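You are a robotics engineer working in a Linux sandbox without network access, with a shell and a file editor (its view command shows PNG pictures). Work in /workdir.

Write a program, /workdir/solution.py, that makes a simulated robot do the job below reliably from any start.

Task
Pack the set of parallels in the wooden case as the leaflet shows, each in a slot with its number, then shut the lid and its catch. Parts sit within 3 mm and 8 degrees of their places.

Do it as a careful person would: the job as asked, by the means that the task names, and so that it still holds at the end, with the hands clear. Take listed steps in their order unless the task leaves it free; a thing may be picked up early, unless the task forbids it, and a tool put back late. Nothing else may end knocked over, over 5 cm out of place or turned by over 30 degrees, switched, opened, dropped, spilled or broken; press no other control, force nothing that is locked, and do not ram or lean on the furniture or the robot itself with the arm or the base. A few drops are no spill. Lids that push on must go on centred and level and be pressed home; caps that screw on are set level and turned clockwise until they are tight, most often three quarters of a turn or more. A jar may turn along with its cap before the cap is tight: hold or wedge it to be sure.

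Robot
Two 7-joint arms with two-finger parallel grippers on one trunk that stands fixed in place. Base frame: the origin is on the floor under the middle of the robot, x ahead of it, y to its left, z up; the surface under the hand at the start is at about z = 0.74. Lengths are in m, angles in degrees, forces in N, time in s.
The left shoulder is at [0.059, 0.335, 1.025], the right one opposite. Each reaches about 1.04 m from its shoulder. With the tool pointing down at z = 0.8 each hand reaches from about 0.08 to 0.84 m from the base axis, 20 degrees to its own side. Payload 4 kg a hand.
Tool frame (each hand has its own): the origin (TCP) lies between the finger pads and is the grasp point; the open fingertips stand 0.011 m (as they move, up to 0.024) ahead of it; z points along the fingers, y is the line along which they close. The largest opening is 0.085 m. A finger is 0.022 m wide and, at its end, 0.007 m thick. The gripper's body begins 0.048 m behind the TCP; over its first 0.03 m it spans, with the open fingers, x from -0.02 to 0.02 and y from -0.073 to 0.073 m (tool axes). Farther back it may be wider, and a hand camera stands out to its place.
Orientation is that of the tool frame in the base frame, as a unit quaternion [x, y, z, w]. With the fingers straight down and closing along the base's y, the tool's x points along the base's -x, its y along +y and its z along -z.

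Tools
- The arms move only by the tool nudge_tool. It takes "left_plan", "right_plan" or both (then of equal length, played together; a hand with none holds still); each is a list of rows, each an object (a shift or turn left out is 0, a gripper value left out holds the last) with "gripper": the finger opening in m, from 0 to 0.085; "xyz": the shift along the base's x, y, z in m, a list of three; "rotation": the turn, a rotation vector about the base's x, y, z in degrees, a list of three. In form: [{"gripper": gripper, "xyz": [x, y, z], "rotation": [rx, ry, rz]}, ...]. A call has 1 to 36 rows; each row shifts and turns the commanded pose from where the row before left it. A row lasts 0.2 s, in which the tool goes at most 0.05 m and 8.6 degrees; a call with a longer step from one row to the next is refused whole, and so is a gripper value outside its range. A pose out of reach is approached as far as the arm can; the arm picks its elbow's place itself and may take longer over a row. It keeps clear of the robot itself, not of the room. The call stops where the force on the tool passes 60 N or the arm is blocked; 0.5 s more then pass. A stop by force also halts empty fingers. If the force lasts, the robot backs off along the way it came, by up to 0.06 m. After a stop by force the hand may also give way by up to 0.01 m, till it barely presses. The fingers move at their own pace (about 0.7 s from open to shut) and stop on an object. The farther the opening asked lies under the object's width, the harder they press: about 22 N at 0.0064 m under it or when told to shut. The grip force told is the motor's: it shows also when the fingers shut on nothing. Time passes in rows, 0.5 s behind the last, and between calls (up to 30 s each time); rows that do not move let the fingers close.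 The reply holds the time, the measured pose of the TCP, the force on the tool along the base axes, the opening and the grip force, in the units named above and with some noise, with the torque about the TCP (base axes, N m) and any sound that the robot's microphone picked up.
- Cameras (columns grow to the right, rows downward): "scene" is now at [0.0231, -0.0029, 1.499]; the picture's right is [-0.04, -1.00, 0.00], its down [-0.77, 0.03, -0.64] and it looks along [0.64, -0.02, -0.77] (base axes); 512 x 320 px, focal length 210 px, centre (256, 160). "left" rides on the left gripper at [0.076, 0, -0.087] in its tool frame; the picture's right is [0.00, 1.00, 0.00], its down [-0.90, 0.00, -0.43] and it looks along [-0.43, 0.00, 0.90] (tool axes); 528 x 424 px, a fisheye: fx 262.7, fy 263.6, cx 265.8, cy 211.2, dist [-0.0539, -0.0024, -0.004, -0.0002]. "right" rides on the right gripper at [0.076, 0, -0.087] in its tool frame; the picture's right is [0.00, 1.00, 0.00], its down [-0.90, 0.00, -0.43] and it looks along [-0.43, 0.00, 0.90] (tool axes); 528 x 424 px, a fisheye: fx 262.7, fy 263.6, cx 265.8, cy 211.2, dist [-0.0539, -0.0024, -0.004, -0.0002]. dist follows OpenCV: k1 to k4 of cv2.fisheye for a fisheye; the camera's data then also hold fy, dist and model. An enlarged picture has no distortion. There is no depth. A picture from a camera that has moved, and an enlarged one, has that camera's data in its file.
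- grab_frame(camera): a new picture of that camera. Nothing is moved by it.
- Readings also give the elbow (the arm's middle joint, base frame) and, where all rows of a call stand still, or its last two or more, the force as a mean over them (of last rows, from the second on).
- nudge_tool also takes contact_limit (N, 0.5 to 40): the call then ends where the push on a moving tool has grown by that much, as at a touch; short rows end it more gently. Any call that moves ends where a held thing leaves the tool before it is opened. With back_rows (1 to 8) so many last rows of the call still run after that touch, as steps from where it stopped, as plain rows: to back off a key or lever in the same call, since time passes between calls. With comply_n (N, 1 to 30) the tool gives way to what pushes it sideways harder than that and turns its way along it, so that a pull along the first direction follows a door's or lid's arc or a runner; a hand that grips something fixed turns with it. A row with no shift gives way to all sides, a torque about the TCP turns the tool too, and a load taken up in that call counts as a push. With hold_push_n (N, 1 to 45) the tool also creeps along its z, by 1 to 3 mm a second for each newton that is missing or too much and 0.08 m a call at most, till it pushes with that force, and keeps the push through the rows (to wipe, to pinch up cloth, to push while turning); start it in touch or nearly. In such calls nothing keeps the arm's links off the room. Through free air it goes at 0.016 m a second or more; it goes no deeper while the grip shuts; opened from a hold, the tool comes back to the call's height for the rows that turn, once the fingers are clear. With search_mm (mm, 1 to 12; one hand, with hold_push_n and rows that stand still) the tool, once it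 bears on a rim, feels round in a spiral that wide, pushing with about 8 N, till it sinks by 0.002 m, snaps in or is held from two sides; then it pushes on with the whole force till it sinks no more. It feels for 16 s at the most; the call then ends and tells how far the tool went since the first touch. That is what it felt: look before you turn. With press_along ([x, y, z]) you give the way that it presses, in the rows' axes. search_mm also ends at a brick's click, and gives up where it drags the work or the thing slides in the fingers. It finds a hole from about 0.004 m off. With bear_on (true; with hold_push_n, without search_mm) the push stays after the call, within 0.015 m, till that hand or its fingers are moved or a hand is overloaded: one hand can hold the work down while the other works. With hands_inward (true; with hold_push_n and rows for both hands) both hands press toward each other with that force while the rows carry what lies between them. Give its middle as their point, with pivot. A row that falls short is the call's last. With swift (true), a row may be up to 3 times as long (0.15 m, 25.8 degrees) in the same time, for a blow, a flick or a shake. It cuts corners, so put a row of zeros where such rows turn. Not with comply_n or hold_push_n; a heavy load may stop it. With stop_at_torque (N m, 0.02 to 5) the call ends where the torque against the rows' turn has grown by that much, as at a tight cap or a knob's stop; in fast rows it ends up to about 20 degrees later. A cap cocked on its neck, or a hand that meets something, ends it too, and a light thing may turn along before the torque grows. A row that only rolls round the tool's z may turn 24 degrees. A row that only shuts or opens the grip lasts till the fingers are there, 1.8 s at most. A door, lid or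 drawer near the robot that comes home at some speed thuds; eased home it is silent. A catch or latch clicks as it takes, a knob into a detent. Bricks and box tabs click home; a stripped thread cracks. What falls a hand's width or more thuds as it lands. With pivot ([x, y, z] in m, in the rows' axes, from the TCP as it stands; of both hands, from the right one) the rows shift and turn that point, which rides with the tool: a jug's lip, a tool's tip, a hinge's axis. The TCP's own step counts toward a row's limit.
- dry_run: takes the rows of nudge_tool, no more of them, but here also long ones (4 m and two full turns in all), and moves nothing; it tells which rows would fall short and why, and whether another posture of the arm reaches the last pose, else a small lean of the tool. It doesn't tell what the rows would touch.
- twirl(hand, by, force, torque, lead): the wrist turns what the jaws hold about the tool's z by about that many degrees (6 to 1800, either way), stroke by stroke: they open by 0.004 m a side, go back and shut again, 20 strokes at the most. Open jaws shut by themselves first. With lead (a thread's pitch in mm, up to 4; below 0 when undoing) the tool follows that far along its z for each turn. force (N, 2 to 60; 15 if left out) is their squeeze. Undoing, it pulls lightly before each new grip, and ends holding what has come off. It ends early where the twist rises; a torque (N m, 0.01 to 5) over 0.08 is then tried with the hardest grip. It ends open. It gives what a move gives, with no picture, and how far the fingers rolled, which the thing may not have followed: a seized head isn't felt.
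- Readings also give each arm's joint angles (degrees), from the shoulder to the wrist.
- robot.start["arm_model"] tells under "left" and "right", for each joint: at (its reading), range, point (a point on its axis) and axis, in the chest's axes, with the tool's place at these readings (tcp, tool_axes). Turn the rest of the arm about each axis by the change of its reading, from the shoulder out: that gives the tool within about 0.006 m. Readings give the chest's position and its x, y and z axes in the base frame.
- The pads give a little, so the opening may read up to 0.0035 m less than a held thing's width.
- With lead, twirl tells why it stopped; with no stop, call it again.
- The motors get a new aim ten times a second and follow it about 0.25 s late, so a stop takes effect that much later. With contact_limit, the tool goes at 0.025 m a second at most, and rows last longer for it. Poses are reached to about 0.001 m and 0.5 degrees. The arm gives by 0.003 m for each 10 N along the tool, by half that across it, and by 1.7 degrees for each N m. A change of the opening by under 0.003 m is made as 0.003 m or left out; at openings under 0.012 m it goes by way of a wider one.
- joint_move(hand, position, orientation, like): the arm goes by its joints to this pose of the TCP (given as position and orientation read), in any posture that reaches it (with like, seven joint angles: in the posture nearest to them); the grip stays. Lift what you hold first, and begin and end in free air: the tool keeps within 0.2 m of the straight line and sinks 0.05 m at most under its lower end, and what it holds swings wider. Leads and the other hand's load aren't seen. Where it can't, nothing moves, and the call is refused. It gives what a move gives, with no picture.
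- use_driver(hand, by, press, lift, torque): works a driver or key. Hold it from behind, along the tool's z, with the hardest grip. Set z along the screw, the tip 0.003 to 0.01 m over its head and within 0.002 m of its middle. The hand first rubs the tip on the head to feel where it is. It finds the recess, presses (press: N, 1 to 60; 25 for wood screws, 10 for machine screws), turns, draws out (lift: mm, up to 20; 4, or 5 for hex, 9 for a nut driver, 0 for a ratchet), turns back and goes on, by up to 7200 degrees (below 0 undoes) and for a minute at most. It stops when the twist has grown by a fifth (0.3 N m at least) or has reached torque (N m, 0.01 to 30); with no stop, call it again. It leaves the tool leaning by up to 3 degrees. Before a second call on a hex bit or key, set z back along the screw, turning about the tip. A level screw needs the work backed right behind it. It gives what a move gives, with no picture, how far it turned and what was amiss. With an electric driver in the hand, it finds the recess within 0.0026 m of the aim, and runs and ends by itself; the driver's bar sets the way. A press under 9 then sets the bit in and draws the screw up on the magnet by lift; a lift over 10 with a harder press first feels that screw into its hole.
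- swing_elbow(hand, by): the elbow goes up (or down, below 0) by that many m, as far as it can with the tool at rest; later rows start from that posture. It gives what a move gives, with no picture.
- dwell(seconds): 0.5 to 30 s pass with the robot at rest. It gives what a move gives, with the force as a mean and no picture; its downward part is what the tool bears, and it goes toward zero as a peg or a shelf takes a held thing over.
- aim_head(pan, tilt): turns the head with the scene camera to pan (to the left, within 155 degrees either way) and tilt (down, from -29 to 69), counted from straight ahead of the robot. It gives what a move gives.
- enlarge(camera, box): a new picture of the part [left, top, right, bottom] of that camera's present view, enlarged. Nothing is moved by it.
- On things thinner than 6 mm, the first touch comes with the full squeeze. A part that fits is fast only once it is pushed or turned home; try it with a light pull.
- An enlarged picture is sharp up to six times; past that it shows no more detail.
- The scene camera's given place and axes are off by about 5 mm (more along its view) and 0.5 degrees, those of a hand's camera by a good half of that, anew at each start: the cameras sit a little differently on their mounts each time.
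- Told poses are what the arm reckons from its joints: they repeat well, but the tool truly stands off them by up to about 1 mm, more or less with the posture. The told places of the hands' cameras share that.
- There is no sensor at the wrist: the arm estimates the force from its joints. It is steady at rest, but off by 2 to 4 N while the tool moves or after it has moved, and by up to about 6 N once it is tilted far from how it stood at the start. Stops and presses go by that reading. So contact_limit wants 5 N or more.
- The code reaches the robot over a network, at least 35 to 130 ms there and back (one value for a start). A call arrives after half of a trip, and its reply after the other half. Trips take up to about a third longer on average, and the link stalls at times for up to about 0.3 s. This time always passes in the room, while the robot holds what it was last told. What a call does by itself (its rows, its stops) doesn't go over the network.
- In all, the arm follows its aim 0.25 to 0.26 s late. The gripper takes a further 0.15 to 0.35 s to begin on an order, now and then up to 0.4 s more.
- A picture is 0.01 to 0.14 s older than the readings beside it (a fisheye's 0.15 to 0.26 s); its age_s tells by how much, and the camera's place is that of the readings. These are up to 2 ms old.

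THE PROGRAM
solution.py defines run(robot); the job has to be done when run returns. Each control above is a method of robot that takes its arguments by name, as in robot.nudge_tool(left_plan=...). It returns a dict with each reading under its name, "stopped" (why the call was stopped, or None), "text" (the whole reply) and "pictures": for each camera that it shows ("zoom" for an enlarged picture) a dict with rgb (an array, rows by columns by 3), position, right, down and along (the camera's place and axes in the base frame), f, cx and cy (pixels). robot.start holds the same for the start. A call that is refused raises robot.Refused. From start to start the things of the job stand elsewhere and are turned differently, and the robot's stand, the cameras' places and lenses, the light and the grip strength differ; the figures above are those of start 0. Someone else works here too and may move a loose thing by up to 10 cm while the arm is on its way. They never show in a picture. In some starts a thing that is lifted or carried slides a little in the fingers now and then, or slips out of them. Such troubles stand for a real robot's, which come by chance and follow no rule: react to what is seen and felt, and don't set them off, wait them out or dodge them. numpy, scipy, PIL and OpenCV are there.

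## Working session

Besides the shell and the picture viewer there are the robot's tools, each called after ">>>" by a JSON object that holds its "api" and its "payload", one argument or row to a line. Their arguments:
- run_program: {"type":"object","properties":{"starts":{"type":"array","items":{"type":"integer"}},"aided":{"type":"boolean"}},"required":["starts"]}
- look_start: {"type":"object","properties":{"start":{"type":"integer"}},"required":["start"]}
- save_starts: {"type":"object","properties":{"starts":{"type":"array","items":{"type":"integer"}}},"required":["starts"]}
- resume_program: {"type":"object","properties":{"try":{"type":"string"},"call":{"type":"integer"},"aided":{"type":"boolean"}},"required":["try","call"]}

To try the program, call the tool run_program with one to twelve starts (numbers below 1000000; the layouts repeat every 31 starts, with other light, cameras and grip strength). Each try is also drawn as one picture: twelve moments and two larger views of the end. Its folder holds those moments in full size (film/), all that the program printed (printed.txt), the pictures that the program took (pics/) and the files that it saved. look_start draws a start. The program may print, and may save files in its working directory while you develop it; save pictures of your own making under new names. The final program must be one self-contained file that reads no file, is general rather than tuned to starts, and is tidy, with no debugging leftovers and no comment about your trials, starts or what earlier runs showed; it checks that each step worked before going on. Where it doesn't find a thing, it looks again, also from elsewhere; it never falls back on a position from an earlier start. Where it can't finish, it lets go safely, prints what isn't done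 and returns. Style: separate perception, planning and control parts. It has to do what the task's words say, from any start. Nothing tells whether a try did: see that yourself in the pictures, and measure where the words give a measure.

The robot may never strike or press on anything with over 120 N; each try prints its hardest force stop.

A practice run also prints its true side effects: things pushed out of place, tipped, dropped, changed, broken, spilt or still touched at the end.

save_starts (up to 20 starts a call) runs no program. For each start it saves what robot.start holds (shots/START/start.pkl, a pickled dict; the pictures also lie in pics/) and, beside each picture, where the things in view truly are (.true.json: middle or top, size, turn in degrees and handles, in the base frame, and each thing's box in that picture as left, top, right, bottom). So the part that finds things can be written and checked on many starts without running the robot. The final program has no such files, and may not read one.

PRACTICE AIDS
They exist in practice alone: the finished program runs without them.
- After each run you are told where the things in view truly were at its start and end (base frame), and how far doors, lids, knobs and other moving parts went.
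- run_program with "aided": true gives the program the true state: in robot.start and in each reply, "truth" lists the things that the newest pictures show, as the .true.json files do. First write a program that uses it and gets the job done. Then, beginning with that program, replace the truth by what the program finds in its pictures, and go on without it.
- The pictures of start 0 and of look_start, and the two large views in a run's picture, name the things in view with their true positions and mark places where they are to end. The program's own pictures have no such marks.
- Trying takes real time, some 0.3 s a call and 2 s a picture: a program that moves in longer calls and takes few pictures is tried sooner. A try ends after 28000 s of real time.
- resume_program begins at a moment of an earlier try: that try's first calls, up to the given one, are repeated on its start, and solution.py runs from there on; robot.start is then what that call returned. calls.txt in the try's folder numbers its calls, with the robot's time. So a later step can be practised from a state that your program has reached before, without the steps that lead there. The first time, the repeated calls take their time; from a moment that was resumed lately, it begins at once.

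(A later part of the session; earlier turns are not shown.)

```bash
cd /workdir && ls && wc -l src/* && cat src/12_see_parts.py
```

```text
__pycache__
dev
final
new_src
old_src_016
old_src_019b
old_src_020
old_src_026
old_src_027b
old_src_033
old_src_036
old_src_038
old_src_041
old_src_042
pics
runs
shots
solution.py
src
start0
   270 src/00_head.py
   325 src/10_see.py
   494 src/12_see_parts.py
   293 src/20_plan.py
   555 src/22_plan_moves.py
   114 src/24_plan_case.py
   184 src/30_arm.py
   203 src/40_survey.py
   264 src/50_pack.py
   137 src/60_close.py
  2839 total
# ---- the bench and the loose parts ----------------------------------------------------
def blobs(mask, least):
    count, labels, stats, _ = cv2.connectedComponentsWithStats(mask.astype(np.uint8))
    return [labels == k for k in range(1, count) if stats[k, cv2.CC_STAT_AREA] >= least]


def footprint(points):
    """The least level rectangle around some points: its frame, length and width."""
    middle, spans, angle = cv2.minAreaRect(points[:, :2].astype(np.float32))
    yaw = wrap((angle + (90 if spans[0] < spans[1] else 0)) * DEG, np.pi)
    return Frame.level(*middle, points[0, 2], yaw), max(spans), min(spans)


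def blanked(view, image, boxes):
    """A copy of an image of a view, with zeros where the boxes and the fingers show."""
    image = image.copy()
    for box in list(boxes) + view.fingers:
        pixels = np.clip(view.project(box.points(0.03)), -2000, 2000).astype(np.int32)
        cv2.fillConvexPoly(image, cv2.convexHull(pixels), 0)
    return image


class BenchMap:
    """A picture laid flat on the bench, without the parts of it that some boxes take up."""

    def __init__(self, view, screens):
        self.view = view
        self.patch = Patch(Frame.level(0.67, 0.0, TABLE_Z), (0.42, 0.66), 1.5 * MM)
        rgb = view.colours(self.patch.points)
        clear = blanked(view, np.ones(view.rgb.shape[:2], np.float32), screens)
        self.seen = (view.sample(clear, self.patch.points) > 0.5) & (rgb.max(axis=-1) > 45)
        self.red, self.blue = np.moveaxis(cv2.blur(hues(rgb), (2, 2)) - view.tint, -1, 0)
        self.green = self.seen & (np.hypot(self.red, self.blue) < 0.13)
        self.light = brightness(rgb) - np.median(brightness(rgb)[self.green])

    def racks(self):
        """The blue racks on the green, each with a mark for how well it shows."""
        blue = ~spread(~spread(self.seen & (self.blue > 0.45), 8), 8)
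        for blob in blobs(blue, 4000):
            top = self.view.at_height(self.patch.points[blob], TABLE_Z + RACK_SIZE[2])
            frame, length, width = footprint(top)
            miss = abs(length - RACK_SIZE[0]) + abs(width - RACK_SIZE[1])
            around = spread(blob, 10) & ~spread(blob, 4) & self.seen & (self.blue < 0.4)
            if miss < 0.06 and self.green[around].sum() > 0.4 * around.sum():
                sight = frame.p - self.view.camera.p
                yield 1 - 10 * miss + 0.3 * np.linalg.norm(sight[:2]) / sight[2], frame

    def top(self):
        """Points of the bench that show green."""
        return self.patch.points[~spread(~self.green, 4)][:, :2]

    def leaflet(self, bench):
        """The foot of the leaflet on the bench: its length and a frame at its right end; or None."""
        paper = self.seen & (self.light > 0.25) & (np.hypot(self.red - 0.35, self.blue - 0.08) < 0.2)
        paper &= bench.distance(self.patch.points) < 0
        paper = ~spread(~spread(spread(~spread(~paper, 3), 3), 6), 6)
        sheets = blobs(paper, 2500)
        if not sheets:
            return None
        feet = []
        for axes in (Frame.level(0.0, 0.0, 0.0, yaw * DEG) for yaw in range(-15, 16)):
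            points = axes.local(self.patch.points[max(sheets, key=np.sum)])
            feet.append((points[points[:, 0] < points[:, 0].min() + 10 * MM], axes))
        foot, axes = max(feet, key=lambda foot: len(foot[0]))
        return np.ptp(foot[:, 1]), axes @ Frame(foot.min(axis=0))


def block_outline(kind, height, eye):
    """The edges of a block that an eye sees; the face that looks at it counts the most."""
    half, faces = np.r_[kind.size[:2], height] / 2 - kind.bevel, []
    for axis, sign in itertools.product(range(3), (1, -1)):
        spans = np.delete(np.diag(half), axis, axis=0)
        centre = sign * half[axis] * np.eye(3)[axis] - height / 2 * UP
        sight = unit(eye - centre)
        u, v = spans - np.outer(spans @ sight, sight)
        breadth = 2 * np.linalg.norm(np.cross(u, v)) / max(np.linalg.norm(u), np.linalg.norm(v))
        if sign * sight[axis] > 0 and breadth > 1.5 * MM:
            faces.append((sign * sight[axis], sides(centre + rectangle(1, 1)[:, :2] @ spans)))
    lines = {}
    for rank, (_, edges) in enumerate(sorted(faces, key=lambda face: -face[0])):
        for a, b in edges:
            lines.setdefault(tuple((a + b).round(6)), trace([(a, b)], 4 if rank else 12))
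    return np.vstack(list(lines.values()))


def bottle_outline(height, eye):
    """The rims and the flanks of the oil bottle that an eye sees."""
    cap, body = BOTTLE.top[0] / 2, BOTTLE.size[0] / 2
    outward = np.array([heading(a * DEG) for a in range(0, 360, 15)])
    parts = []
    for radius, depth, whole in ((cap, 0, eye[2] > 0), (cap, CAP_HEIGHT, False),
                                 (body, BOTTLE_SHOULDER, eye[2] > 0), (body, height, eye[2] < -height)):
        rim = np.stack([radius * outward - depth * UP, np.cross(UP, outward)], axis=1)
        parts.append(rim[whole | (outward @ eye > radius)])
    if np.linalg.norm(eye[:2]) > 0.3 * np.linalg.norm(eye):
        across = unit(np.cross(UP, eye))
        parts.append(trace([(s * r * across - a * UP, s * r * across - b * UP) for s in (1, -1)
                            for r, a, b in ((cap, 0, CAP_HEIGHT), (body, BOTTLE_SHOULDER, height))], 5))
    return np.vstack(parts)


def fit_part(views, kind, frame, freedom, screens=(), sunk=0.0):
    """A part's frame near the given one, and how clearly it shows there, from 0 to 1.

    The freedom counts in level axes, x heading the way of the part's.
    """
    level, height = Frame.level(*frame.p, frame.yaw), kind.height - sunk
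    tilt, eyes = level.inverse() @ frame, [frame.local(view.camera.p) for view in views]
    outlines = [bottle_outline(height, eye) if kind.is_round else block_outline(kind, height, eye)
                for eye in eyes]
    fitted, support = fit_outline(views, [o @ tilt.R.T for o in outlines], level, freedom, screens)
    return fitted @ tilt, support.mean()


def fit_held(view, kind, frame):
    """The frame of a part in the fingers: as it was gripped, slid down or, seldom, turned."""
    pads, fits = [box.grown(1.3 * MM) for box in view.fingers[::3]], []
    for drop, freedom, doubt in ((0, leeway(0.8, 0.4, 0.3, 0, 0.15, 0.2), 0.0),
                                 (5, leeway(0.8, 0.4, 1.4, 0, 0.15, 0.2), 0.04),
                                 (3, leeway(2.0, 0.4, 2.5, 0, 3.0, 0.2), 0.15)):
        fitted, clear = fit_part([view], kind, frame.shifted(-drop * MM * UP), freedom, pads)
        fits.append((clear - doubt, fitted))
    log('  held', [(round(c, 2), show(frame.inverse() @ f)) for c, f in fits])
    clear, fitted = max(fits, key=lambda fit: fit[0])
    return fitted if clear > 0.3 else frame


def tipped(kind, seat, side):
    """The frame of a parallel that leans to one side as far as its slot lets it."""
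    return seat.turned(side * SLOT_LEAN * seat.R[:, 0], seat((3 * MM - kind.height) * UP))


def find_at_seat(view, kind, seat, screens):
    """The seat if a part shows upright in it; its frame if it leans or is on the rim; else None."""
    lying, fits = [(seat, 0.6, 0.0), (seat.shifted(RECESS_DEPTH * UP), 1.5, 0.0)], []
    for end in () if kind.is_round else (-1, 1):
        foot = seat([end * kind.size[0] / 2, 0.0, -kind.height])
        tilted = seat.turned(end * RECESS_DEPTH / kind.size[0] * seat.R[:, 1], foot)
        lying.append((tilted.shifted(-end * 3 * MM * seat.R[:, 0]), 2.0, 0.0))
        if kind.height * np.tan(SLOT_LEAN) > kind.size[1]:
            lying.append((tipped(kind, seat, end), 0.6, 0.1))
    for frame, along, doubt in lying:
        freedom = leeway(along, 0.7, 0.3, 0, 0.1, 0.3)
        fitted, clear = fit_part([view], kind, frame, freedom, screens, RECESS_DEPTH)
        fits.append((clear - doubt, seat if frame is seat else fitted))
    log('  seated', np.round([fit[0] for fit in fits], 2))
    clear, frame = max(fits, key=lambda fit: fit[0])
    return frame if clear > (0.5 if frame is seat and kind in PARALLELS.values() else 0.38) else None


def fit_top(views, top, freedom, screens):
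    """The frame of a parallel's top face near the given one, and how clearly it shows there."""
    kind = PARALLELS[34]
    outline = trace(sides(rectangle(*np.array(kind.top) / 2 - kind.bevel)), 12)
    frame, support = fit_outline(views, [outline] * len(views), top, freedom, screens)
    return frame, support.mean()


def lower_in_seat(view, bench, part):
    """The loose part that stands in a packed parallel's stead, if the top there shows too low; or None."""
    kinds = [kind for kind in PARALLELS.values() if kind.height < part.kind.height and bench.free_seats(kind)]
    fits = [(*fit_top([view], part.frame.shifted((kind.height - part.kind.height) * UP),
                      leeway(0.5, 1.8, 0.2, 0, 0.05, 0.2), bench.screens(without=part)), kind)
            for kind in [part.kind] + kinds]
    log('  sizes', np.round([fit[1] for fit in fits], 2))
    frame, clear, kind = max(fits, key=lambda fit: fit[1])
    return Part(kind, frame, astray=True) if kind is not part.kind and clear > 0.6 else None


def tops_across(view, rack):
    """Frames on the sight lines to the bright bars that a picture shows across a rack."""
    kind, step = PARALLELS[34], 0.5 * MM
    around = Frame.level(*rack.p[:2], RACK_FLOOR_Z + kind.height, rack.yaw + np.pi / 2)
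    fine = Patch(around, np.array(kind.top) / 2 + 4 * MM, step)
    pattern = np.float32((np.abs(fine.xy) < np.array(kind.top) / 2).all(axis=-1))
    places = Patch(around, (12 * MM, RACK_SIZE[0] / 2 + 10 * MM), step)
    flat = view.colours(Patch(around, (fine.count + places.count) * step, step).points).mean(axis=-1)
    scores = cv2.matchTemplate(flat, cv2.GaussianBlur(pattern, (0, 0), 1.0), cv2.TM_CCOEFF_NORMED)
    while scores.max() > 0.45:
        _, (column, row) = peak(scores)
        scores[max(int(row) - 20, 0):int(row) + 21] = 0
        yield Frame(places.point(column, row), around.R)


def find_parallels(views, rack, bench):
    """For each new parallel that stands across a rack, its frame and clearness if of each kind."""
    screens, found = bench.lid_boxes(), []
    taken = [part.frame.p for part in bench.loose(*PARALLELS.values())]
    for view, bar in ((view, bar) for view in views for bar in tops_across(view, rack)):
        seeing = [other for other in views if other.shows(bar.p, screens)]
        if seeing and all(np.abs(bar.local(place)[:2] * [0.3, 1]).max() > 14 * MM for place in taken):
            tops = {kind: Frame(view.at_height(bar.p, RACK_FLOOR_Z + kind.height), bar.R)
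                    for kind in PARALLELS.values()}
            fits = {kind: fit_top(seeing, top, leeway(4, 0.6, 0, 0, 0, 0.7), screens)
                    for kind, top in tops.items()}
            frame, clear = max(fits.values(), key=lambda fit: fit[1])
            log('  bar', len(seeing), (frame.p / MM).round(), np.round([fit[1] for fit in fits.values()], 2))
            if clear > 0.45:
                found.append(fits)
                taken.append(frame.p)
    return found


def name_parallels(found, bench):
    """The parts that best explain such fits, of those that the bench lacks."""
    kinds = [kind for kind in PARALLELS.values() for _ in range(len(kind.seats) - bench.count(kind))]
    clear = np.reshape([[fits[kind][1] for kind in kinds] for fits in found], (len(found), len(kinds)))
    return [Part(kinds[k], found[row][kinds[k]][0])
            for row, k in zip(*linear_sum_assignment(clear, maximize=True)) if clear[row, k] > 0.45]


# ---- searching for a part that may lie anyhow -----------------------------------------
def sightings(view, kind, top, screens):
    """Points of the bench where a wide picture has the colour of a kind, with the areas."""
    beyond = np.array([-15 if 'steel' in kind.colours else 45, -15]) * MM    # the floor is grey too
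    height = kind.height / 2 if kind.is_round else 10 * MM
    patch = Patch(Frame(np.r_[top.frame.p[:2], TABLE_Z + height]), top.half[:2] + beyond, 1.5 * MM)
    mask = view.sample(blanked(view, view.mask(kind.colours), screens), patch.points) > 0.5
    for blob in blobs(spread(mask, 3), 100):
        solid = blob & ~spread(~mask, 1)
        if solid.sum() > 5:
            yield patch.points[solid].mean(axis=0), (blob & mask).sum() * patch.step ** 2


def frame_along(origin, x):
    """A frame with a given x axis and a level y axis."""
    y = unit(np.cross(UP, x) + 1e-9)
    return Frame(origin, np.array([x, y, np.cross(x, y)]).T)


def gaps(points, boxes):
    return np.min([box.distance(points) for box in boxes], axis=0)


def block_edges(half, step):
    """Points along the twelve edges of a block, and for each the axis along which it runs."""
    points, runs = [], []
    for run, signs in itertools.product(range(3), itertools.product((-1, 1), repeat=2)):
        ticks = np.linspace(-1, 1, int(2 * half[run] / step) + 2)[1:-1]
        points += [np.insert(np.array(signs, float), run, tick) * half for tick in ticks]
        runs += [run] * len(ticks)
    return np.array(points), np.array(runs)


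class Clues:
    """An enlarged picture, with what the known things hide in it and which edges they explain."""

    def __init__(self, view, fixtures, parts):
        self.view, size = view, np.array(view.rgb.shape[1::-1])
        grid = np.dstack(np.meshgrid(*[np.arange(1, count, 3) for count in size]))
        rays = unit(np.dstack([(grid - view.centre) / view.focal, np.ones(grid.shape[:2])])) @ view.camera.R.T
        boxes = [part.box() for part in parts]
        depth = np.min([box.entry(view.camera.p, rays) for box in fixtures + boxes + view.fingers], axis=0)
        self.depth = cv2.resize(np.float32(np.minimum(depth, 2)), size, interpolation=cv2.INTER_NEAREST)
        known = np.zeros(size[::-1], bool)
        for box in boxes:
            points = box.frame(block_edges(box.half, MM)[0])
            pixels = view.project(points[self.open(points[None])[0]])
            columns, rows = pixels.round().clip(0, size - 1).astype(int).T
            known[rows, columns] = True
        self.fresh = np.float32(1 - 0.85 * spread(known, 3))

    def open(self, points):
        """Whether no known thing hides the points."""
        depth = np.linalg.norm(points - self.view.camera.p, axis=-1)
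        return depth < self.view.sample(self.depth, points) + 3 * MM

    def edges(self, points, along):
        """How clearly edges show at the points, and how much that tells."""
        return self.view.edges(points, along), self.open(points) * self.view.sample(self.fresh, points)


def free_edges(clues, length, colours, solids):
    """Frames on edges of a length and colour that no known thing explains, x along them."""
    ends = []
    for a, b in itertools.combinations([clue.view for clue in clues], 2):
        normals = unit(np.cross(b.lines[:, 0], b.lines[:, 1]))
        depths = normals @ (b.camera.p - a.camera.p) / (a.lines @ normals.T)
        ends.append((a.camera.p + a.lines[:, :, None] * depths[..., None]).swapaxes(1, 2).reshape(-1, 2, 3))
    ends = np.vstack(ends)
    middles, spans = ends.mean(axis=1), ends[:, 1] - ends[:, 0]
    sizes = np.linalg.norm(spans, axis=1)
    heights = middles[:, 2] - TABLE_Z
    likely = (heights > 0) & (heights < 0.11) & (sizes > 0.25 * length) & (sizes < 1.1 * length)
    likely[likely] = gaps(middles[likely], solids) > 0.5 * MM
    if not likely.any():
        return []
    middles, ways = middles[likely, None][:30000], unit(spans[likely, None])[:30000]
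    points = middles + ways * np.linspace(-length, length, 81)[:, None]
    clear, weight = np.array([clue.edges(points, ways) for clue in clues]).swapaxes(0, 1)
    clear *= [clue.view.sample(np.float32(spread(clue.view.mask(colours), 3)), points) for clue in clues]
    support = ((clear * weight).sum(axis=0) + 0.1) / (weight.sum(axis=0) + 1)
    scores = sliding_window_view(support, 45, axis=1) @ np.r_[-2, -2, np.ones(41), -2, -2] / 41
    frames = []
    for k in np.argsort(-scores.max(axis=1))[:600]:
        middle, way = points[k, scores[k].argmax() + 22], ways[k, 0]
        tips = middle + np.outer([-0.5, 0.5], length * way)
        apart = (np.abs(frame.local(tips) * [0.04, 1, 1]).max() > 2.5 * MM for frame in frames)
        if len(frames) < 24 and all(apart):
            frames.append(frame_along(middle, way))
    return frames


def rate_blocks(clues, kind, frames):
    """How much blocks at some frames explain of the pictures.

    Steel faces that look up are bright and plain, with clear edges; the others mirror the bench.
    """
    half = np.array(kind.size) / 2
    axes = np.array([frame.R for frame in frames])
    middles = np.array([frame.p for frame in frames]) - half[2] * axes[:, :, 2]
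    local, runs = block_edges(half, 5 * MM)
    normals = np.sign(local) * (1 - np.eye(3)[runs])
    inner = half * list(itertools.product(np.linspace(-0.9, 0.9, 10), (-1, 1), (-0.65, -0.2, 0.2, 0.65)))
    total = 0.0
    for clue in clues:
        eyes = np.einsum('ni,nij->nj', clue.view.camera.p - middles, axes)[:, None]
        facing = normals * unit(eyes - local)
        expected = 0.12 + 0.3 * np.clip(normals * axes[:, None, 2] * (facing > 0), 0, 1).max(axis=-1)
        points = middles[:, None] + local @ axes.transpose(0, 2, 1)
        clear, weight = clue.edges(points, axes[:, :, runs].swapaxes(1, 2))
        total = total + ((clear - expected) * weight * np.clip(facing.max(axis=-1) / 0.25, 0, 1)).sum(axis=1)
        points, side = middles[:, None] + inner @ axes.transpose(0, 2, 1), np.sign(inner[:, 1])
        weight = clue.open(points) * np.clip(side * axes[:, 2:, 1], 0, 1) * (side * unit(eyes)[..., 1] > 0.25)
        clear = np.maximum(*[clue.view.edges(points, axes[:, None, :, run]) for run in (0, 2)])
        total = total - (clear * weight).sum(axis=1)
    return total / len(clues) / 40


def resting_frames(edge, run, kind, solids, floors):
    """Frames in which a block rests on known things, with an edge along one of its axes there."""
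    half, order = np.array(kind.size) / 2, np.roll(np.arange(3), run)
    axes = np.vstack([edge.R @ turn(np.outer(np.arange(0, 360, 3) * DEG, [1, 0, 0]))[:, :, order]] * 2)
    corners = np.repeat([[0, 1, 1], [0, -1, 1]], 120, axis=0)[:, order] * half
    middles = edge.p - np.einsum('nij,nj->ni', axes, corners)
    points = middles[:, None] + Box(Frame(np.zeros(3)), half).points(12 * MM) @ axes.transpose(0, 2, 1)
    near = [boxes[:1] + [box for box in boxes if box.distance(edge.p) < 0.11] for boxes in (floors, solids)]
    under, around = [gaps(points, boxes).min(axis=1) for boxes in near]
    rests = (under > -2.5 * MM) & (around < 4 * MM)
    return [Frame(middle + half[2] * R[:, 2], R) for middle, R in zip(middles[rests], axes[rests])]


def nudged_frames(part):
    """Frames in which an upright part may be after a knock: slid along or tipped sideways."""
    foot = part.frame(-part.kind.height * UP)
    return [part.frame.turned(roll * DEG * part.frame.R[:, 0], foot).shifted(slide * MM * part.frame.R[:, 0])
            for roll in np.arange(-24, 24.1, 1.5) for slide in range(-20, 21, 4)]


def bottle_guesses(views, near, screens):
    """Frames in which the pictures may show the oil bottle, by its red cap and amber body."""
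    def carve(colours, middle, half):
        masks = [blanked(view, view.mask(colours), screens) for view in views]
        patch = Patch(Frame(np.r_[middle[:2], TABLE_Z]), (half, half), 1.5 * MM)
        points = patch.points + np.arange(0, 0.09, 1.5 * MM)[:, None, None, None] * UP
        flat = points.reshape(-1, points.shape[2], 3)
        votes = np.sum([view.sample(mask, flat) > 0.5 for view, mask in zip(views, masks)], axis=0)
        return points, votes.reshape(points.shape[:3])

    points, votes = carve(('cap', 'stone'), near, 0.12)
    fill = uniform_filter(votes ** 2.0, 7) - uniform_filter(votes ** 2.0, 21)
    if fill.max() < 1:
        return []
    cap = points[np.unravel_index(fill.argmax(), fill.shape)]
    cap = points[(np.linalg.norm(points - cap, axis=-1) < 12 * MM) & (votes == votes.max())].mean(axis=0)
    points, votes = carve(('oil',), cap, 0.04)
    body = points[(np.linalg.norm(points - cap, axis=-1) < 40 * MM) & (votes >= max(votes.max(), 2))]
    ways = [UP, *unit((cap - body.mean(axis=0)) * [[1, 1, 1], [1, 1, 0]])] if len(body) else [UP]
    return [frame_along(cap + CAP_HEIGHT / 2 * way, way) @ Frame(np.zeros(3), turn([0.0, np.pi / 2, 0.0]))
            for way in ways]


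def flipped(kind, frame):
    return frame @ Frame(-kind.height * UP, turn([np.pi, 0.0, 0.0]))


def ink_under_top(views, kind, frame):
    """How much print shows where a parallel has its number, just under its top."""
    ink = []
    for view in views:
        face = np.array([0.0, np.sign(frame.local(view.camera.p)[1]) * kind.size[1] / 2, -5 * MM])
        patch = Patch(frame @ Frame(face, turn([np.pi / 2, 0.0, 0.0])), (7 * MM, 1.5 * MM), 0.25 * MM)
        ink.append(brightness(view.colours(patch.points)).std())
    return np.median(ink)


def settled(kind, frame):
    """The frame made level and set on the floor under it, as far as it nearly is so."""
    corners, axis = kind.box(frame).points(), np.abs(frame.R[2]).argmax()
    level = frame.turned(upturn(frame.R[:, axis] * np.sign(frame.R[2, axis])), corners.mean(axis=0))
    if np.linalg.norm(kind.box(level).points() - corners, axis=1).max() > 2 * MM:
        return frame
    rises = FLOORS - kind.box(level).points()[:, 2].min()
    rise = rises[np.abs(rises).argmin()]
    return level.shifted(rise * UP) if abs(rise) < 2 * MM else level


def colour_share(views, kind, frame, screens):
    """How much of a block's uppermost face the pictures show, and in the block's colour."""
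    half, axis = np.array(kind.size) / 2, np.abs(frame.R[2]).argmax()
    out = np.eye(3)[axis]
    face = Box(kind.box(frame).frame @ Frame(np.sign(frame.R[2, axis]) * half * out), (half - MM) * (1 - out))
    points = face.points(4 * MM)[None]
    return np.mean([view.sample(view.mask(kind.colours), points) * view.shows(points, screens)
                    for view in views])


def find_bottle(views, near, screens):
    """The frame of the oil bottle, however it lies, if some close pictures show it; or None."""
    fits = [fit_part(views, BOTTLE, guess, leeway(2, 2, 3, 6, 6, 6), screens)
            for guess in bottle_guesses(views, near, screens)]
    frame, clear = max(fits, key=lambda fit: fit[1], default=(None, 0.0))
    return settled(BOTTLE, frame) if clear > 0.33 else None


def is_rightly_sized(clues, kind, frame):
    """Whether no parallel of the next size explains the pictures clearly better."""
    rivals = [rate_blocks(clues, other, [frame, frame @ Frame((other.height - kind.height) * UP)]).max()
              for other in PARALLELS.values() if 0 < abs(other.height - kind.height) < 5 * MM]
    return kind is STONE or max(rivals) < rate_blocks(clues, kind, [frame])[0] + 0.03


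def seem_moved(views, bench):
    """The loose blocks whose places some close pictures show, but not the blocks themselves."""
    clues = [Clues(view, bench.furniture(), []) for view in views]
    return [part for part in bench.loose() if not part.kind.is_round
            and sum(view.shows(part.frame.p, bench.screens(without=part), 40) for view in views) > 1
            and rate_blocks(clues, part.kind, [part.frame])[0] < 0.12]


def seen_leans(views, bench):
    """Each packed parallel with its frame in some close pictures: upright, or tipped in its slot."""
    clues = [Clues(view, bench.furniture(), []) for view in views]
    for part in bench.packed(*PARALLELS.values()):
        seat = bench.case @ part.kind.seat(part.seat)
        frames = [seat, tipped(part.kind, seat, -1), tipped(part.kind, seat, 1)]
        yield part, frames[np.argmax(rate_blocks(clues, part.kind, frames) + [0.05, 0, 0])]


def fallen_home(clues, bench):
    """The blocks that the bench lacks and that show in their seats."""
    parts = [Part(kind, bench.case @ kind.seat(seat))
             for kind in bench.missing() for seat in bench.free_seats(kind)]
    return [part for part in parts if rate_blocks(clues, part.kind, [part.frame])[0] > 0.2]


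def kinship(bench, kind, frame):
    """A bonus for a block about where one of its kind was, and a penalty where another lost one was.

    A parallel in a groove looks like a lower one on the groove's edge, so their past must tell.
    """
    middle = kind.box(frame).frame.p
    before = {part.kind for part in bench.former if part.box().distance(middle) < 8 * MM
              and np.abs(np.diag(part.frame.R.T @ frame.R)).min() > np.cos(30 * DEG)}
    return 0.1 if kind in before else -0.1 * bool(before & set(bench.missing()))


def find_block(views, bench):
    """A block that the bench lacks and some close pictures show, or None.

    A seated parallel also looks like one that leans, with the edge of a slot for its own.
    """
    solids, floors, screens = bench.boxes(), bench.boxes(sunk=RECESS_DEPTH), bench.screens()
    clues = [Clues(view, bench.furniture(), bench.parts) for view in views]
    edges, guesses, fits = cache(partial(free_edges, clues, solids=solids)), [], []
    for kind in bench.missing()[:4]:
        groups = [resting_frames(edge, run, kind, solids, floors)
                  for run in ((0,) if kind is STONE else (0, 2))
                  for edge in edges(kind.size[run], kind.colours)]
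        groups += [nudged_frames(part) for part in bench.former
                   if part.kind is kind and any(view.shows(part.frame.p) for view in views)]
        for frames in filter(None, groups):
            rates = rate_blocks(clues, kind, frames)
            guess = frames[rates.argmax()]
            if rates.max() > 0.02:
                guesses.append((rates.max() + kinship(bench, kind, guess), kind, guess))
    for _, kind, guess in sorted(guesses, key=lambda guess: -guess[0])[:6]:
        frame = settled(kind, fit_part(views, kind, guess, leeway(2, 0.6, 0.6, 2, 0.7, 0.5), screens)[0])
        rate = rate_blocks(clues, kind, [frame])[0]
        log('  guess', kind.name, round(_, 2), round(rate, 2), kind.box(frame).frame.p.round(3), frame.R[2].round(2), round(float(colour_share(views, kind, frame, screens)), 2), is_rightly_sized(clues, kind, frame))
        if (rate > 0.2 and colour_share(views, kind, frame, screens) > 0.25
                and is_rightly_sized(clues, kind, frame)):
            is_level = np.abs(frame.R[2]).max() > 0.9999
            fits.append((rate + kinship(bench, kind, frame) + 0.04 * is_level, kind, frame))
    seated = next(iter(fallen_home(clues, bench)), None)
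    fits = [fit for fit in fits if seated is None or abs(fit[2].R[2, 1]) < 0.2]
    if not fits:
        return seated
    rate, kind, frame = max(fits, key=lambda fit: fit[0])
    log(rate=rate)
    ways, lying = (frame, flipped(kind, frame)), kind is not STONE and abs(frame.R[2, 2]) < 0.9
    return Part(kind, max(ways, key=lambda way: ink_under_top(views, kind, way) if lying else way.R[2, 2]))
```

```bash
cd /workdir && cat src/40_survey.py src/50_pack.py; cat /tmp/r3.py
```

```text
class Scout:
    """Moves the hands' cameras about to find out where things are."""

    def __init__(self, robot):
        self.arms = [Arm(robot, 'left'), Arm(robot, 'right')]
        self.reaches = [arm.reach for arm in self.arms]
        self.bench = None

    # ---- sharing the room ----
    def other(self, arm):
        return self.arms[1 - self.arms.index(arm)]

    def boxes_for(self, arm):
        """All that an arm must keep clear of, the other arm with its load too."""
        other = self.other(arm)
        load = [] if other.load is None else [other.load.kind.box(other.tool @ other.load.frame)]
        return self.bench.boxes() + other.reach.boxes(other.tool, other.opening) + load

    def rest(self, arm):
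        pose = np.array([0.42, 0.48 * arm.side, TABLE_Z + 0.33, 0.0, 0.0, 0.0])
        if pose_distance(arm.aim, pose) > 0.02:
            arm.travel(pose, self.boxes_for(arm))
        arm.untwist()

    def use(self, arm):
        """Takes the other arm out of this one's way."""
        self.rest(self.other(arm))
        if arm.is_twisted() and arm.load is None:
            self.rest(arm)
        return arm

    def arm_of(self, reach):
        return self.use(self.arms[self.reaches.index(reach)])

    def nearest_arm(self, point):
        return min(self.arms, key=lambda arm: abs(point[1] - arm.reach.shoulder[1]))

    def check_time(self):
        if max(arm.reading['time_s'] for arm in self.arms) > TIME_LIMIT:
            raise Hopeless('the job takes too long')

    def close_views(self, arm, points, eyes, yaws=None):
        """Up to four enlarged pictures of the points, each from another place."""
        boxes, tried = self.bench.boxes(), []
        for pose in vantages(arm.reach, arm.aim, points, eyes, arm.balls(), boxes,
                             self.bench.lid_boxes(), yaws):
            eye = pose_frame(pose)(CAMERA_PLACE)
            if all(level_distance(eye, other) > 0.055 for other in tried):
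                tried.append(eye)
                self.use(arm).travel(pose, boxes, rest=2)
                yield arm.zoom(points)
            if len(tried) == 4:
                return

    # ---- the first look round ----
    def survey(self):
        views = [arm.first_view for arm in self.arms]
        for arm in self.arms:
            arm.follow([np.r_[arm.aim[:2], TABLE_Z + 0.4, arm.aim[3:]]])
            arm.untwist()
            arm.follow([overlook(arm.reach, 0.65, 0.33 * arm.side)], rest=1)
            views.append(arm.look())
        left = self.arms[0]
        for x, y in ((0.68, 0.03), (0.76, 0.1), (0.6, 0.0)):
            left.follow([overlook(left.reach, x, y)], rest=1)
            views.append(left.look())
            case = find_case(views[-1])
            if case is not None:
                break
        else:
            raise Trouble('the case was not found')
        self.bench = lay_out(views, case)
        for view in self.wide_views(case.p) if len(self.bench.racks) < 2 else ():
            views.append(view)
            self.bench = lay_out(views, case)
            if len(self.bench.racks) > 1:
                break
        for arm in self.arms:
            self.calibrate(arm)
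        self.read_racks()
        for kind in (STONE, BOTTLE):
            with attempt():
                self.search(kind, views=views)

    def calibrate(self, arm):
        """Finds how a hand's camera sits on its mount, by the case as seen from two sides."""
        views, cases = [], []
        for side in (1, -1, 1, -1):
            case = self.bench.case
            points, eyes = case(1.15 * ARROWS[[0, 7, 24, 31]]), eyes_over(case.p, 0.2)
            yaws = arm.reach.outward(case.p) + side * np.arange(70, 111, 20) * DEG
            view = next(self.close_views(arm, points, eyes, yaws), None)
            if view is not None:
                _, rough = match_case(view, case, 0.16, np.arange(-2, 3) * DEG, MM)
                views.append(view)
                cases.append(refine_case(view, rough, rough.p, [], calibrated=False))
            if view is None or cases[-1] is None:
                self.find_case_again(arm)
                views, cases = [], []
            if len(views) == 2:
                arm.mount, case = fit_mount(views, cases)
                log('CAL', arm.hand, arm.mount.p / MM, Rotation.from_matrix(arm.mount.R).as_rotvec(degrees=True), case.p, case.yaw / DEG)
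                return self.bench.place_case(case)
        raise Trouble('the case could not be seen closely')

    def read_racks(self):
        """Notes the parallels that stand in the racks, each rack being seen from at least two places."""
        bench, found = self.bench, []
        for rack in bench.racks:
            top, views, fits = rack.shifted(20 * MM * UP), [], []
            points = Box(top, np.array([0.13, 0.055, 0.0])).points()
            eyes = eyes_around(top.p, 0.24, np.outer([1, -1], rack.R[:, 0]), 0.22)
            eyes += [(eye, cost + 0.15) for eye, cost in eyes_over(top.p, 0.24)]
            known = sum(rack_box(rack).distance(part.frame.p) < 0.04 for part in bench.loose())
            for view in self.close_views(self.nearest_arm(rack.p), points, eyes):
                views.append(view)
                if len(views) > 1 and known + len(fits := find_parallels(views, rack, bench)) >= len(SIZES):
                    break
            found += find_parallels(views, rack, bench) if len(views) == 1 else fits
        bench.parts += name_parallels(found, bench)
        log('RACK', [(p.kind.name[:2], (p.frame.p[:2] / MM).round().tolist()) for p in self.bench.parts])

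    # ---- looking again ----
    def find_case_again(self, arm):
        bench = self.bench
        for shift in (0.0, 0.0), (0.06, 0.06), (-0.06, -0.06):
            self.use(arm).travel(overlook(arm.reach, *bench.case.p[:2] + shift), bench.boxes(), rest=2)
            case = find_case(arm.look(), bench.packed())
            log('CASE AGAIN', show(case and bench.case.inverse() @ case))
            if case is not None:
                return bench.place_case(case)
        raise Hopeless('the open case was not found again')

    def wide_views(self, near):
        """Pictures from high over the bench, the first of them near a point."""
        places = [np.array([x, y]) for x in (0.55, 0.75) for y in (-0.3, -0.1, 0.1, 0.3)]
        for place in sorted(places, key=lambda place: level_distance(place, near)):
            arm = self.use(self.nearest_arm(place))
            arm.travel(overlook(arm.reach, *place), self.bench.boxes(), rest=2)
            yield arm.look()

    def likely_places(self, kind, near, views):
        """Lists of points near which a part may be: where it was lost, and where its colour shows."""
        bench = self.bench
        if near is not None:
            yield [near]
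        alike = [case_box(bench.case)] if 'steel' in kind.colours else wall_boxes(bench.case)
        screens = bench.screens() + [box.grown(4 * MM) for box in alike]
        more = ([view] for view in self.wide_views(bench.case.p if near is None else near))
        for some in itertools.chain([views], more):
            spots = [spot for view in some for spot in sightings(view, kind, bench.top, screens)]
            log('SPOTS', kind.name, [(p[:2].round(3).tolist(), round(a * 1e6)) for p, a in spots])
            yield [point for point, _ in sorted(spots, key=lambda spot: -spot[1])]
        yield from bench.case(rectangle(*INSERT_HALF / 2))[:, None]

    def search(self, kind, near=None, views=()):
        """Finds a part of a kind that is not where it was last seen, and notes it."""
        known, tried = self.bench.count(kind), []
        for points in self.likely_places(kind, near, views):
            new = (point for point in points if all(level_distance(point, old) > 0.03 for old in tried))
            for point in itertools.islice(new, 2):
                self.check_time()
                tried.append(point)
                leads = [part.box().frame.p for part in self.examine(kind, point)]
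                for lead in [lead for lead in leads if level_distance(lead, point) > 0.045][:1]:
                    self.examine(kind, lead)
                if self.bench.count(kind) > known:
                    return
        raise Missing(f'the {kind.name} was not found')

    def views_around(self, point):
        """Enlarged pictures of a place on the bench from several sides."""
        point, arm, views = np.r_[point[:2], INSERT_Z], self.nearest_arm(point), []
        for arm in (arm, self.other(arm)):
            if len(views) < 3:
                views += self.close_views(arm, point + rectangle(0.09, 0.09), eyes_around(point, 0.2))
        return views

    def examine(self, kind, point):
        """Notes the parts that have turned up or moved near a point, and returns them."""
        bench, views = self.bench, self.views_around(point)
        if len(views) < 2:
            return []
        for part, frame in seen_leans(views, bench):
            part.frame = frame
        moved = seem_moved(views, bench)
        strays = [part for part in bench.loose() if part.astray and part not in moved
                  and part.kind is kind and level_distance(part.box().frame.p, point) < 10 * MM]
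        for part in moved + strays:
            bench.take(part)
        count = len(bench.parts)
        bottle = find_bottle(views, point, bench.screens()) if kind is BOTTLE else None
        if bottle is not None:
            bench.note(BOTTLE, bottle)
        for part in iter(partial(find_block, views, bench), None):
            bench.note(part.kind, part.frame)
        found = bench.parts[count:]
        bench.parts += [part for part in moved if part.kind in bench.missing() and not any(
            new.kind is part.kind and new.box().distance(part.frame.p) < 0.03 for new in found)]
        log('FOUND', kind.name, 'near', point[:2], len(views), 'moved', [p.kind.name[:2] for p in moved], found=found)
        return sorted(found + moved, key=lambda part: part.kind is not kind)


class Packer(Scout):
    """Brings the parts into the case."""

    def grasp(self, arm, move, in_air=False):
        """Looks at a part closely, and takes it between the fingers; the way to draw it out."""
        bench, grip, kind = self.bench, move.grip, move.part.kind
        out = ways_out([move.start @ grip.tool], [LIFT])[0, 0]
        over = arm.reach.pose(move.start.shifted(out) @ grip.tool)
        arm.travel(over, self.boxes_for(arm), grip.opening, rest=2)
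        view = arm.zoom(kind.box(move.start).grown(9 * MM).points())
        if in_air:
            giver = self.other(arm)
            screens, freedom = finger_boxes(giver.tool, giver.opening), leeway(1.5, 1.5, 1.5, 1.5, 1.5, 1.5)
        else:
            bench.take(move.part)
            screens, freedom = bench.screens(), leeway(2, 1.5, 0.3, 0, 0.1, 1)
        frame, clear = fit_part([view], kind, move.start, freedom, screens)
        log('TAKE', kind.name, arm.hand, show(move.start.inverse() @ frame), round(clear, 2), 'cost', round(move.cost, 2), 'grip', show(grip.tool)[:3])
        if clear < 0.3:
            raise Lost(kind, move.start.p, 'is not where it was')
        if not in_air:
            frame.p[2] = move.start.p[2]
        tool = frame @ grip.tool
        reached = arm.steer([tool.shifted(2 * out / 3), tool], contact_limit=12, rest=1)
        held = grip.tool.inverse()
        held = held.shifted(((arm.tool.inverse() @ frame).p - held.p) * [1, 0, 1])
        if not (reached and arm.pinch(grip.width)):
            arm.release(grip.opening)
            arm.shift(out)
            raise Lost(kind, frame.p, 'did not come between the fingers')
        arm.load = Part(kind, held)
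        return out

    def carry(self, arm, tool, rest=2):
        """Takes the tool with its load to a frame, low over the bench and away from its edges."""
        bench = self.bench
        hazard = partial(bench.hazard, scatter=30 * MM) if arm.load.kind.is_round else bench.hazard
        arm.travel(arm.reach.pose(tool), bench.boxes(), rest=rest, hazard=hazard, gates=bench.gates())

    def hand_over(self, giver, move):
        """Holds a part out, and lets the other arm take it; returns that arm."""
        taker, onward = self.other(giver), move.onward
        self.carry(giver, move.goal @ move.grip.tool)
        start = giver.tool @ giver.load.frame @ move.goal.inverse() @ onward.start
        try:
            self.grasp(taker, replace(onward, start=start), in_air=True)
        except Lost as trouble:
            giver.follow([giver.aim])
            raise Trouble(trouble)
        giver.release(move.grip.opening)
        giver.shift(-40 * MM * giver.tool.R[:, 2])
        return self.use(taker)

    def measure_case(self, arm, points, screens=()):
        """Looks at the case around some points; the view, and whether the case was there."""
        bench, middle = self.bench, points.mean(axis=0)
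        ahead = (2 * middle + arm.tool(CAMERA_PLACE)) / 3
        marks = ARROWS[np.argsort(np.linalg.norm((bench.case(ARROWS) - ahead)[:, :2], axis=1))[:9]]
        view = arm.zoom(np.vstack([points, bench.case(marks + 8 * MM * unit(marks - marks.mean(axis=0)))]))
        case = refine_case(view, bench.case, middle, bench.screens() + list(screens))
        log('  case', show(case and bench.case.inverse() @ case))
        if case is not None:
            bench.place_case(case)
        return view, case is not None

    def watch(self, arm):
        """Measures the held part and the case under it; the part's frame in the tool's."""
        kind, frame = arm.load.kind, arm.tool @ arm.load.frame
        box = kind.box(frame).grown(2 * MM)
        view, found = self.measure_case(arm, box.grown(4 * MM).points(), [box])
        return arm.tool.inverse() @ fit_held(view, kind, frame), found

    def insert(self, arm, held, goal):
        """Lowers the held part into its seat, and tells whether it went all the way."""
        over, *rest = plan_insertion(arm.reach, arm.load.kind, goal, held)
        for tools, limit in (([over], 12), ([over], 12), (rest, 20)):
            free = arm.steer(tools, 0.02, rest=1, contact_limit=limit)
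            log('  stage', free, show(held.inverse() @ tools[-1].inverse() @ arm.tool @ held), arm.read('wrist_force'))
            if not free:
                arm.shift(HOVER * UP)
                raise Trouble(f'the {arm.load.kind.name} met something over its place')
        arm.shift(-13 * MM * UP, 0.02, rest=1, contact_limit=15)
        log('  seat', show(goal.inverse() @ arm.tool @ held), arm.read('wrist_force'))
        return goal.local(arm.tool(held.p))[2] < 2.6 * MM

    def hold_at_door(self, arm, seat):
        """Brings the held part near a seat and measures both; the seat's frame in the case's."""
        bench, kind, grip = self.bench, arm.load.kind, Grip(arm.load.frame.inverse(), arm.opening)
        for _ in range(3):
            cost, goal = placings(arm.reach, bench, arm.load, bench.case @ kind.seat(seat), [grip])[0]
            if np.isinf(cost):
                raise Trouble(f'the place of the {kind.name} is out of reach')
            place = bench.case.inverse() @ goal
            self.carry(arm, goal.shifted(door_shift(bench.case, goal)) @ grip.tool)
            held, found = self.watch(arm)
            if found:
                return place, held
            self.find_case_again(self.other(arm))
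            self.use(arm)
        raise Trouble(f'the place of the {kind.name} could not be seen')

    def deliver(self, arm, seat):
        """Puts the held part into one of its seats.

        A block that has one end on the rim stands safely there, and is later taken anew.
        """
        bench, kind, grip = self.bench, arm.load.kind, Grip(arm.load.frame.inverse(), arm.opening)
        place, held = self.hold_at_door(arm, seat)
        for _ in range(3):
            arm.steer([(bench.case @ place).shifted(HOVER * UP) @ held.inverse()], rest=2, contact_limit=12)
            held, _ = self.watch(arm)
            if self.insert(arm, held, bench.case @ place) or not kind.is_round:
                break
            arm.shift(10 * MM * UP)
        else:
            raise Trouble(f'the {kind.name} does not go into its place')
        self.let_go(arm, arm.tool.shifted(1.5 * MM * UP), seat, grip.opening)

    def let_go(self, arm, tool, seat, opening):
        """Leaves the held part in a seat, with the tool about at a frame, and looks whether it sits there."""
        bench, kind = self.bench, arm.load.kind
        part = Part(kind, bench.case @ kind.seat(seat), seat)
        lean = RELEASE_LEAN * (kind in map(PARALLELS.get, SIZES[1:])) * bench.case.R[:, 0]
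        arm.steer([tool.turned(lean, part.frame(-kind.height * UP))])
        arm.release(opening)
        arm.shift(28 * MM * UP)
        bench.parts.append(part)
        self.inspect(arm, part)

    def check_size(self, view, part):
        """Makes sure that a packed parallel is not of a lower size; else both sizes are told apart anew."""
        bench, lower = self.bench, lower_in_seat(view, self.bench, part)
        if lower is not None:
            mixed = [part] + bench.loose(part.kind, lower.kind)
            bench.parts = [other for other in bench.parts if other not in mixed] + [lower]
            bench.former.clear()
            self.read_racks()
            raise Trouble(f'a {lower.kind.name} was taken for a {part.kind.name}')

    def inspect(self, arm, part):
        """Makes sure, by a look from the side, that a packed part sits in its seat."""
        bench, kind, frame = self.bench, part.kind, None
        for sides in (90, -90), (45, -45, 135, -135):
            points = part.box().grown(6 * MM).points()
            eyes = eyes_around(part.frame.p, 0.15, [heading(part.frame.yaw + a * DEG) for a in sides])
            poses = vantages(arm.reach, arm.aim, points, eyes, arm.balls(), bench.boxes(), bench.lid_boxes())
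            for pose in itertools.islice(poses, 1):
                arm.travel(pose, bench.boxes(), rest=2)
                view, found = self.measure_case(arm, points)
                if not found:
                    self.find_case_again(arm)
                    continue
                if kind in PARALLELS.values():
                    self.check_size(view, part)
                frame = find_at_seat(view, kind, part.frame, bench.screens(without=part))
                if frame is part.frame:
                    return
        bench.take(part)
        if frame is None:
            raise Lost(kind, part.frame.p, 'is not in its place')
        bench.parts.append(Part(kind, frame, astray=True))
        raise Trouble(f'the {kind.name} does not sit right in its place')

    def set_down(self, arm, goals):
        """Puts the held part on the bench, at the first of some frames that the arm reaches."""
        bench, kind, grip = self.bench, arm.load.kind, Grip(arm.load.frame.inverse(), arm.opening)
        for goal in goals:
            cost, goal = placings(arm.reach, bench, arm.load, goal, [grip])[0]
            if np.isfinite(cost):
                self.carry(self.use(arm), goal.shifted(LIFT * UP) @ grip.tool, rest=0)
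                arm.steer([goal.shifted(-MM * UP) @ grip.tool], rest=1, contact_limit=8)
                arm.release(grip.opening)
                arm.shift(LIFT * UP)
                if goal.R[2, 2] < 0.999:
                    raise Lost(kind, goal.p, 'was laid down')
                return bench.note(kind, goal)
        arm.shift((TABLE_Z - arm.tool.p[2]) * UP, 0.025, contact_limit=8)
        arm.release(grip.opening)
        arm.shift(LIFT * UP)
        raise Lost(kind, arm.tool.p, 'was laid down where it was')

    def empty_hands(self):
        """Stands what a hand holds on the bench, or else lays it there."""
        for arm in self.arms:
            if arm.load is not None:
                kind, held = arm.load.kind, arm.load.frame
                hanging = Frame(arm.tool.p, FINGERS_DOWN @ held.R)
                laid = [spot.shifted(5 * MM * UP) for frame in (on_its_side(kind, hanging), hanging)
                        for spot in free_spots(self.bench, kind, frame)]
                self.set_down(arm, free_spots(self.bench, kind, Frame(arm.tool.p)) + laid)

    def shove(self, arm, nudge):
        """Shifts a part that no hand can take; it has to be looked for afterwards."""
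        arm.travel(arm.reach.pose(nudge.tool.shifted(LIFT * UP)), self.bench.boxes(), 0.0, rest=1)
        self.bench.take(nudge.part)
        if nudge.on_top:
            arm.steer([nudge.tool.shifted(-3 * MM * UP)], contact_limit=5)
            arm.shift(nudge.shift, 0.03, hold_push_n=8, press_along=(-UP).tolist())
            arm.aim = arm.measured_pose()
        elif arm.steer([nudge.tool], rest=1, contact_limit=6):
            arm.shift(nudge.shift, 0.03, contact_limit=8)
        gone = arm.tool.p - nudge.tool.p
        log('PUSH', 'drag' if nudge.on_top else 'behind', (nudge.shift / MM).round(), 'tool z', nudge.tool.R[:, 2].round(2), 'went', (gone / MM).round(), arm.read('wrist_force'))
        arm.shift(LIFT * UP)
        raise Pushed(nudge.part.kind, nudge.part.box().frame.p + 0.8 * gone, 'had to be pushed')

    def move_one(self, kind):
        """Takes a loose part of a kind to its seat, or else to a better place on the bench."""
        bench, moves = self.bench, plan_next(self.reaches, self.bench, kind)
        if not moves:
            part = bench.loose(kind)[-1]
            part.tries += 1
            bench.take(part)
            raise Lost(kind, part.box().frame.p, 'is out of reach')
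        busy = min(self.arms, key=lambda arm: level_distance(arm.aim, bench.case.p))
        move = max(moves, key=lambda move: move.reach is busy.reach)
        arm = self.arm_of(move.reach)
        move.part.tries += 1
        if isinstance(move, Nudge):
            return self.shove(arm, move)
        slide = slide_clear(bench, move.part)
        out = self.grasp(arm, move)
        if move.seat is not None and stands_in(move.part, move.goal):
            tool = nearest_like(move.part.kind, move.goal, move.start) @ arm.load.frame.inverse()
            return self.let_go(arm, tool, move.seat, move.grip.opening)
        if slide.any() and not arm.shift(slide, 0.025, contact_limit=10):
            arm.release(move.grip.opening)
            arm.shift(out)
            raise Lost(move.part.kind, arm.tool.p, 'is stuck under the lid')
        arm.way_out, move.part.tries = out, 0
        if move.onward is not None:
            self.deliver(self.hand_over(arm, move), move.onward.seat)
        elif move.seat is not None:
            self.deliver(arm, move.seat)
        else:
            self.set_down(arm, [move.goal])

    def pack(self, kind):
        """Fills the seats of a kind, mending what goes wrong unless the same goes wrong too often."""
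        bench, lost, troubles = self.bench, None, []
        while bench.free_seats(kind):
            self.check_time()
            texts = [str(trouble) for trouble in troubles]
            stuck = any(texts.count(str(trouble)) >= trouble.patience for trouble in troubles)
            if stuck and lost is None or len(troubles) > 15:
                raise Trouble(f'the {kind.name} could not be packed')
            try:
                self.empty_hands()
                last, lost = lost, None
                if last is not None:
                    self.search(last.kind, last.point)
                elif bench.loose(kind):
                    self.move_one(kind)
                else:
                    self.search(kind)
            except Missing:
                raise
            except Trouble as trouble:
                print(f'Trouble: {trouble}.')
                log('TROUBLE', trouble)
                troubles.append(trouble)
                lost = trouble if isinstance(trouble, Lost) else None


exec(open('/workdir/dev/lib.py').read())
import re
out=[]
for run in sys.argv[1:]:
    ns=sorted({int(m) for m in re.findall(r'v(\d+)\s+bar',open(f'runs/{run}/log.txt').read())})
    for n in ns:
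        views=[vload(run,k)[0] for k in (n-1,n)]; b=views[0].bench
        rack=min(b.racks,key=lambda r:level_distance(r.p,views[0].camera.p))
        found=find_parallels(views,rack,b); found.sort(key=lambda f:f[PARALLELS[34]][0].p[0])
        S=np.array([[c for _,c in f.values()] for f in found]); o=np.sort(S,axis=1)
        print(run,(views[1].camera.p-views[0].camera.p).round(2),[SIZES[k] for k in S.argmax(axis=1)],(o[:,-1]-o[:,-2]).round(2),o[:,-1].min().round(2))
```

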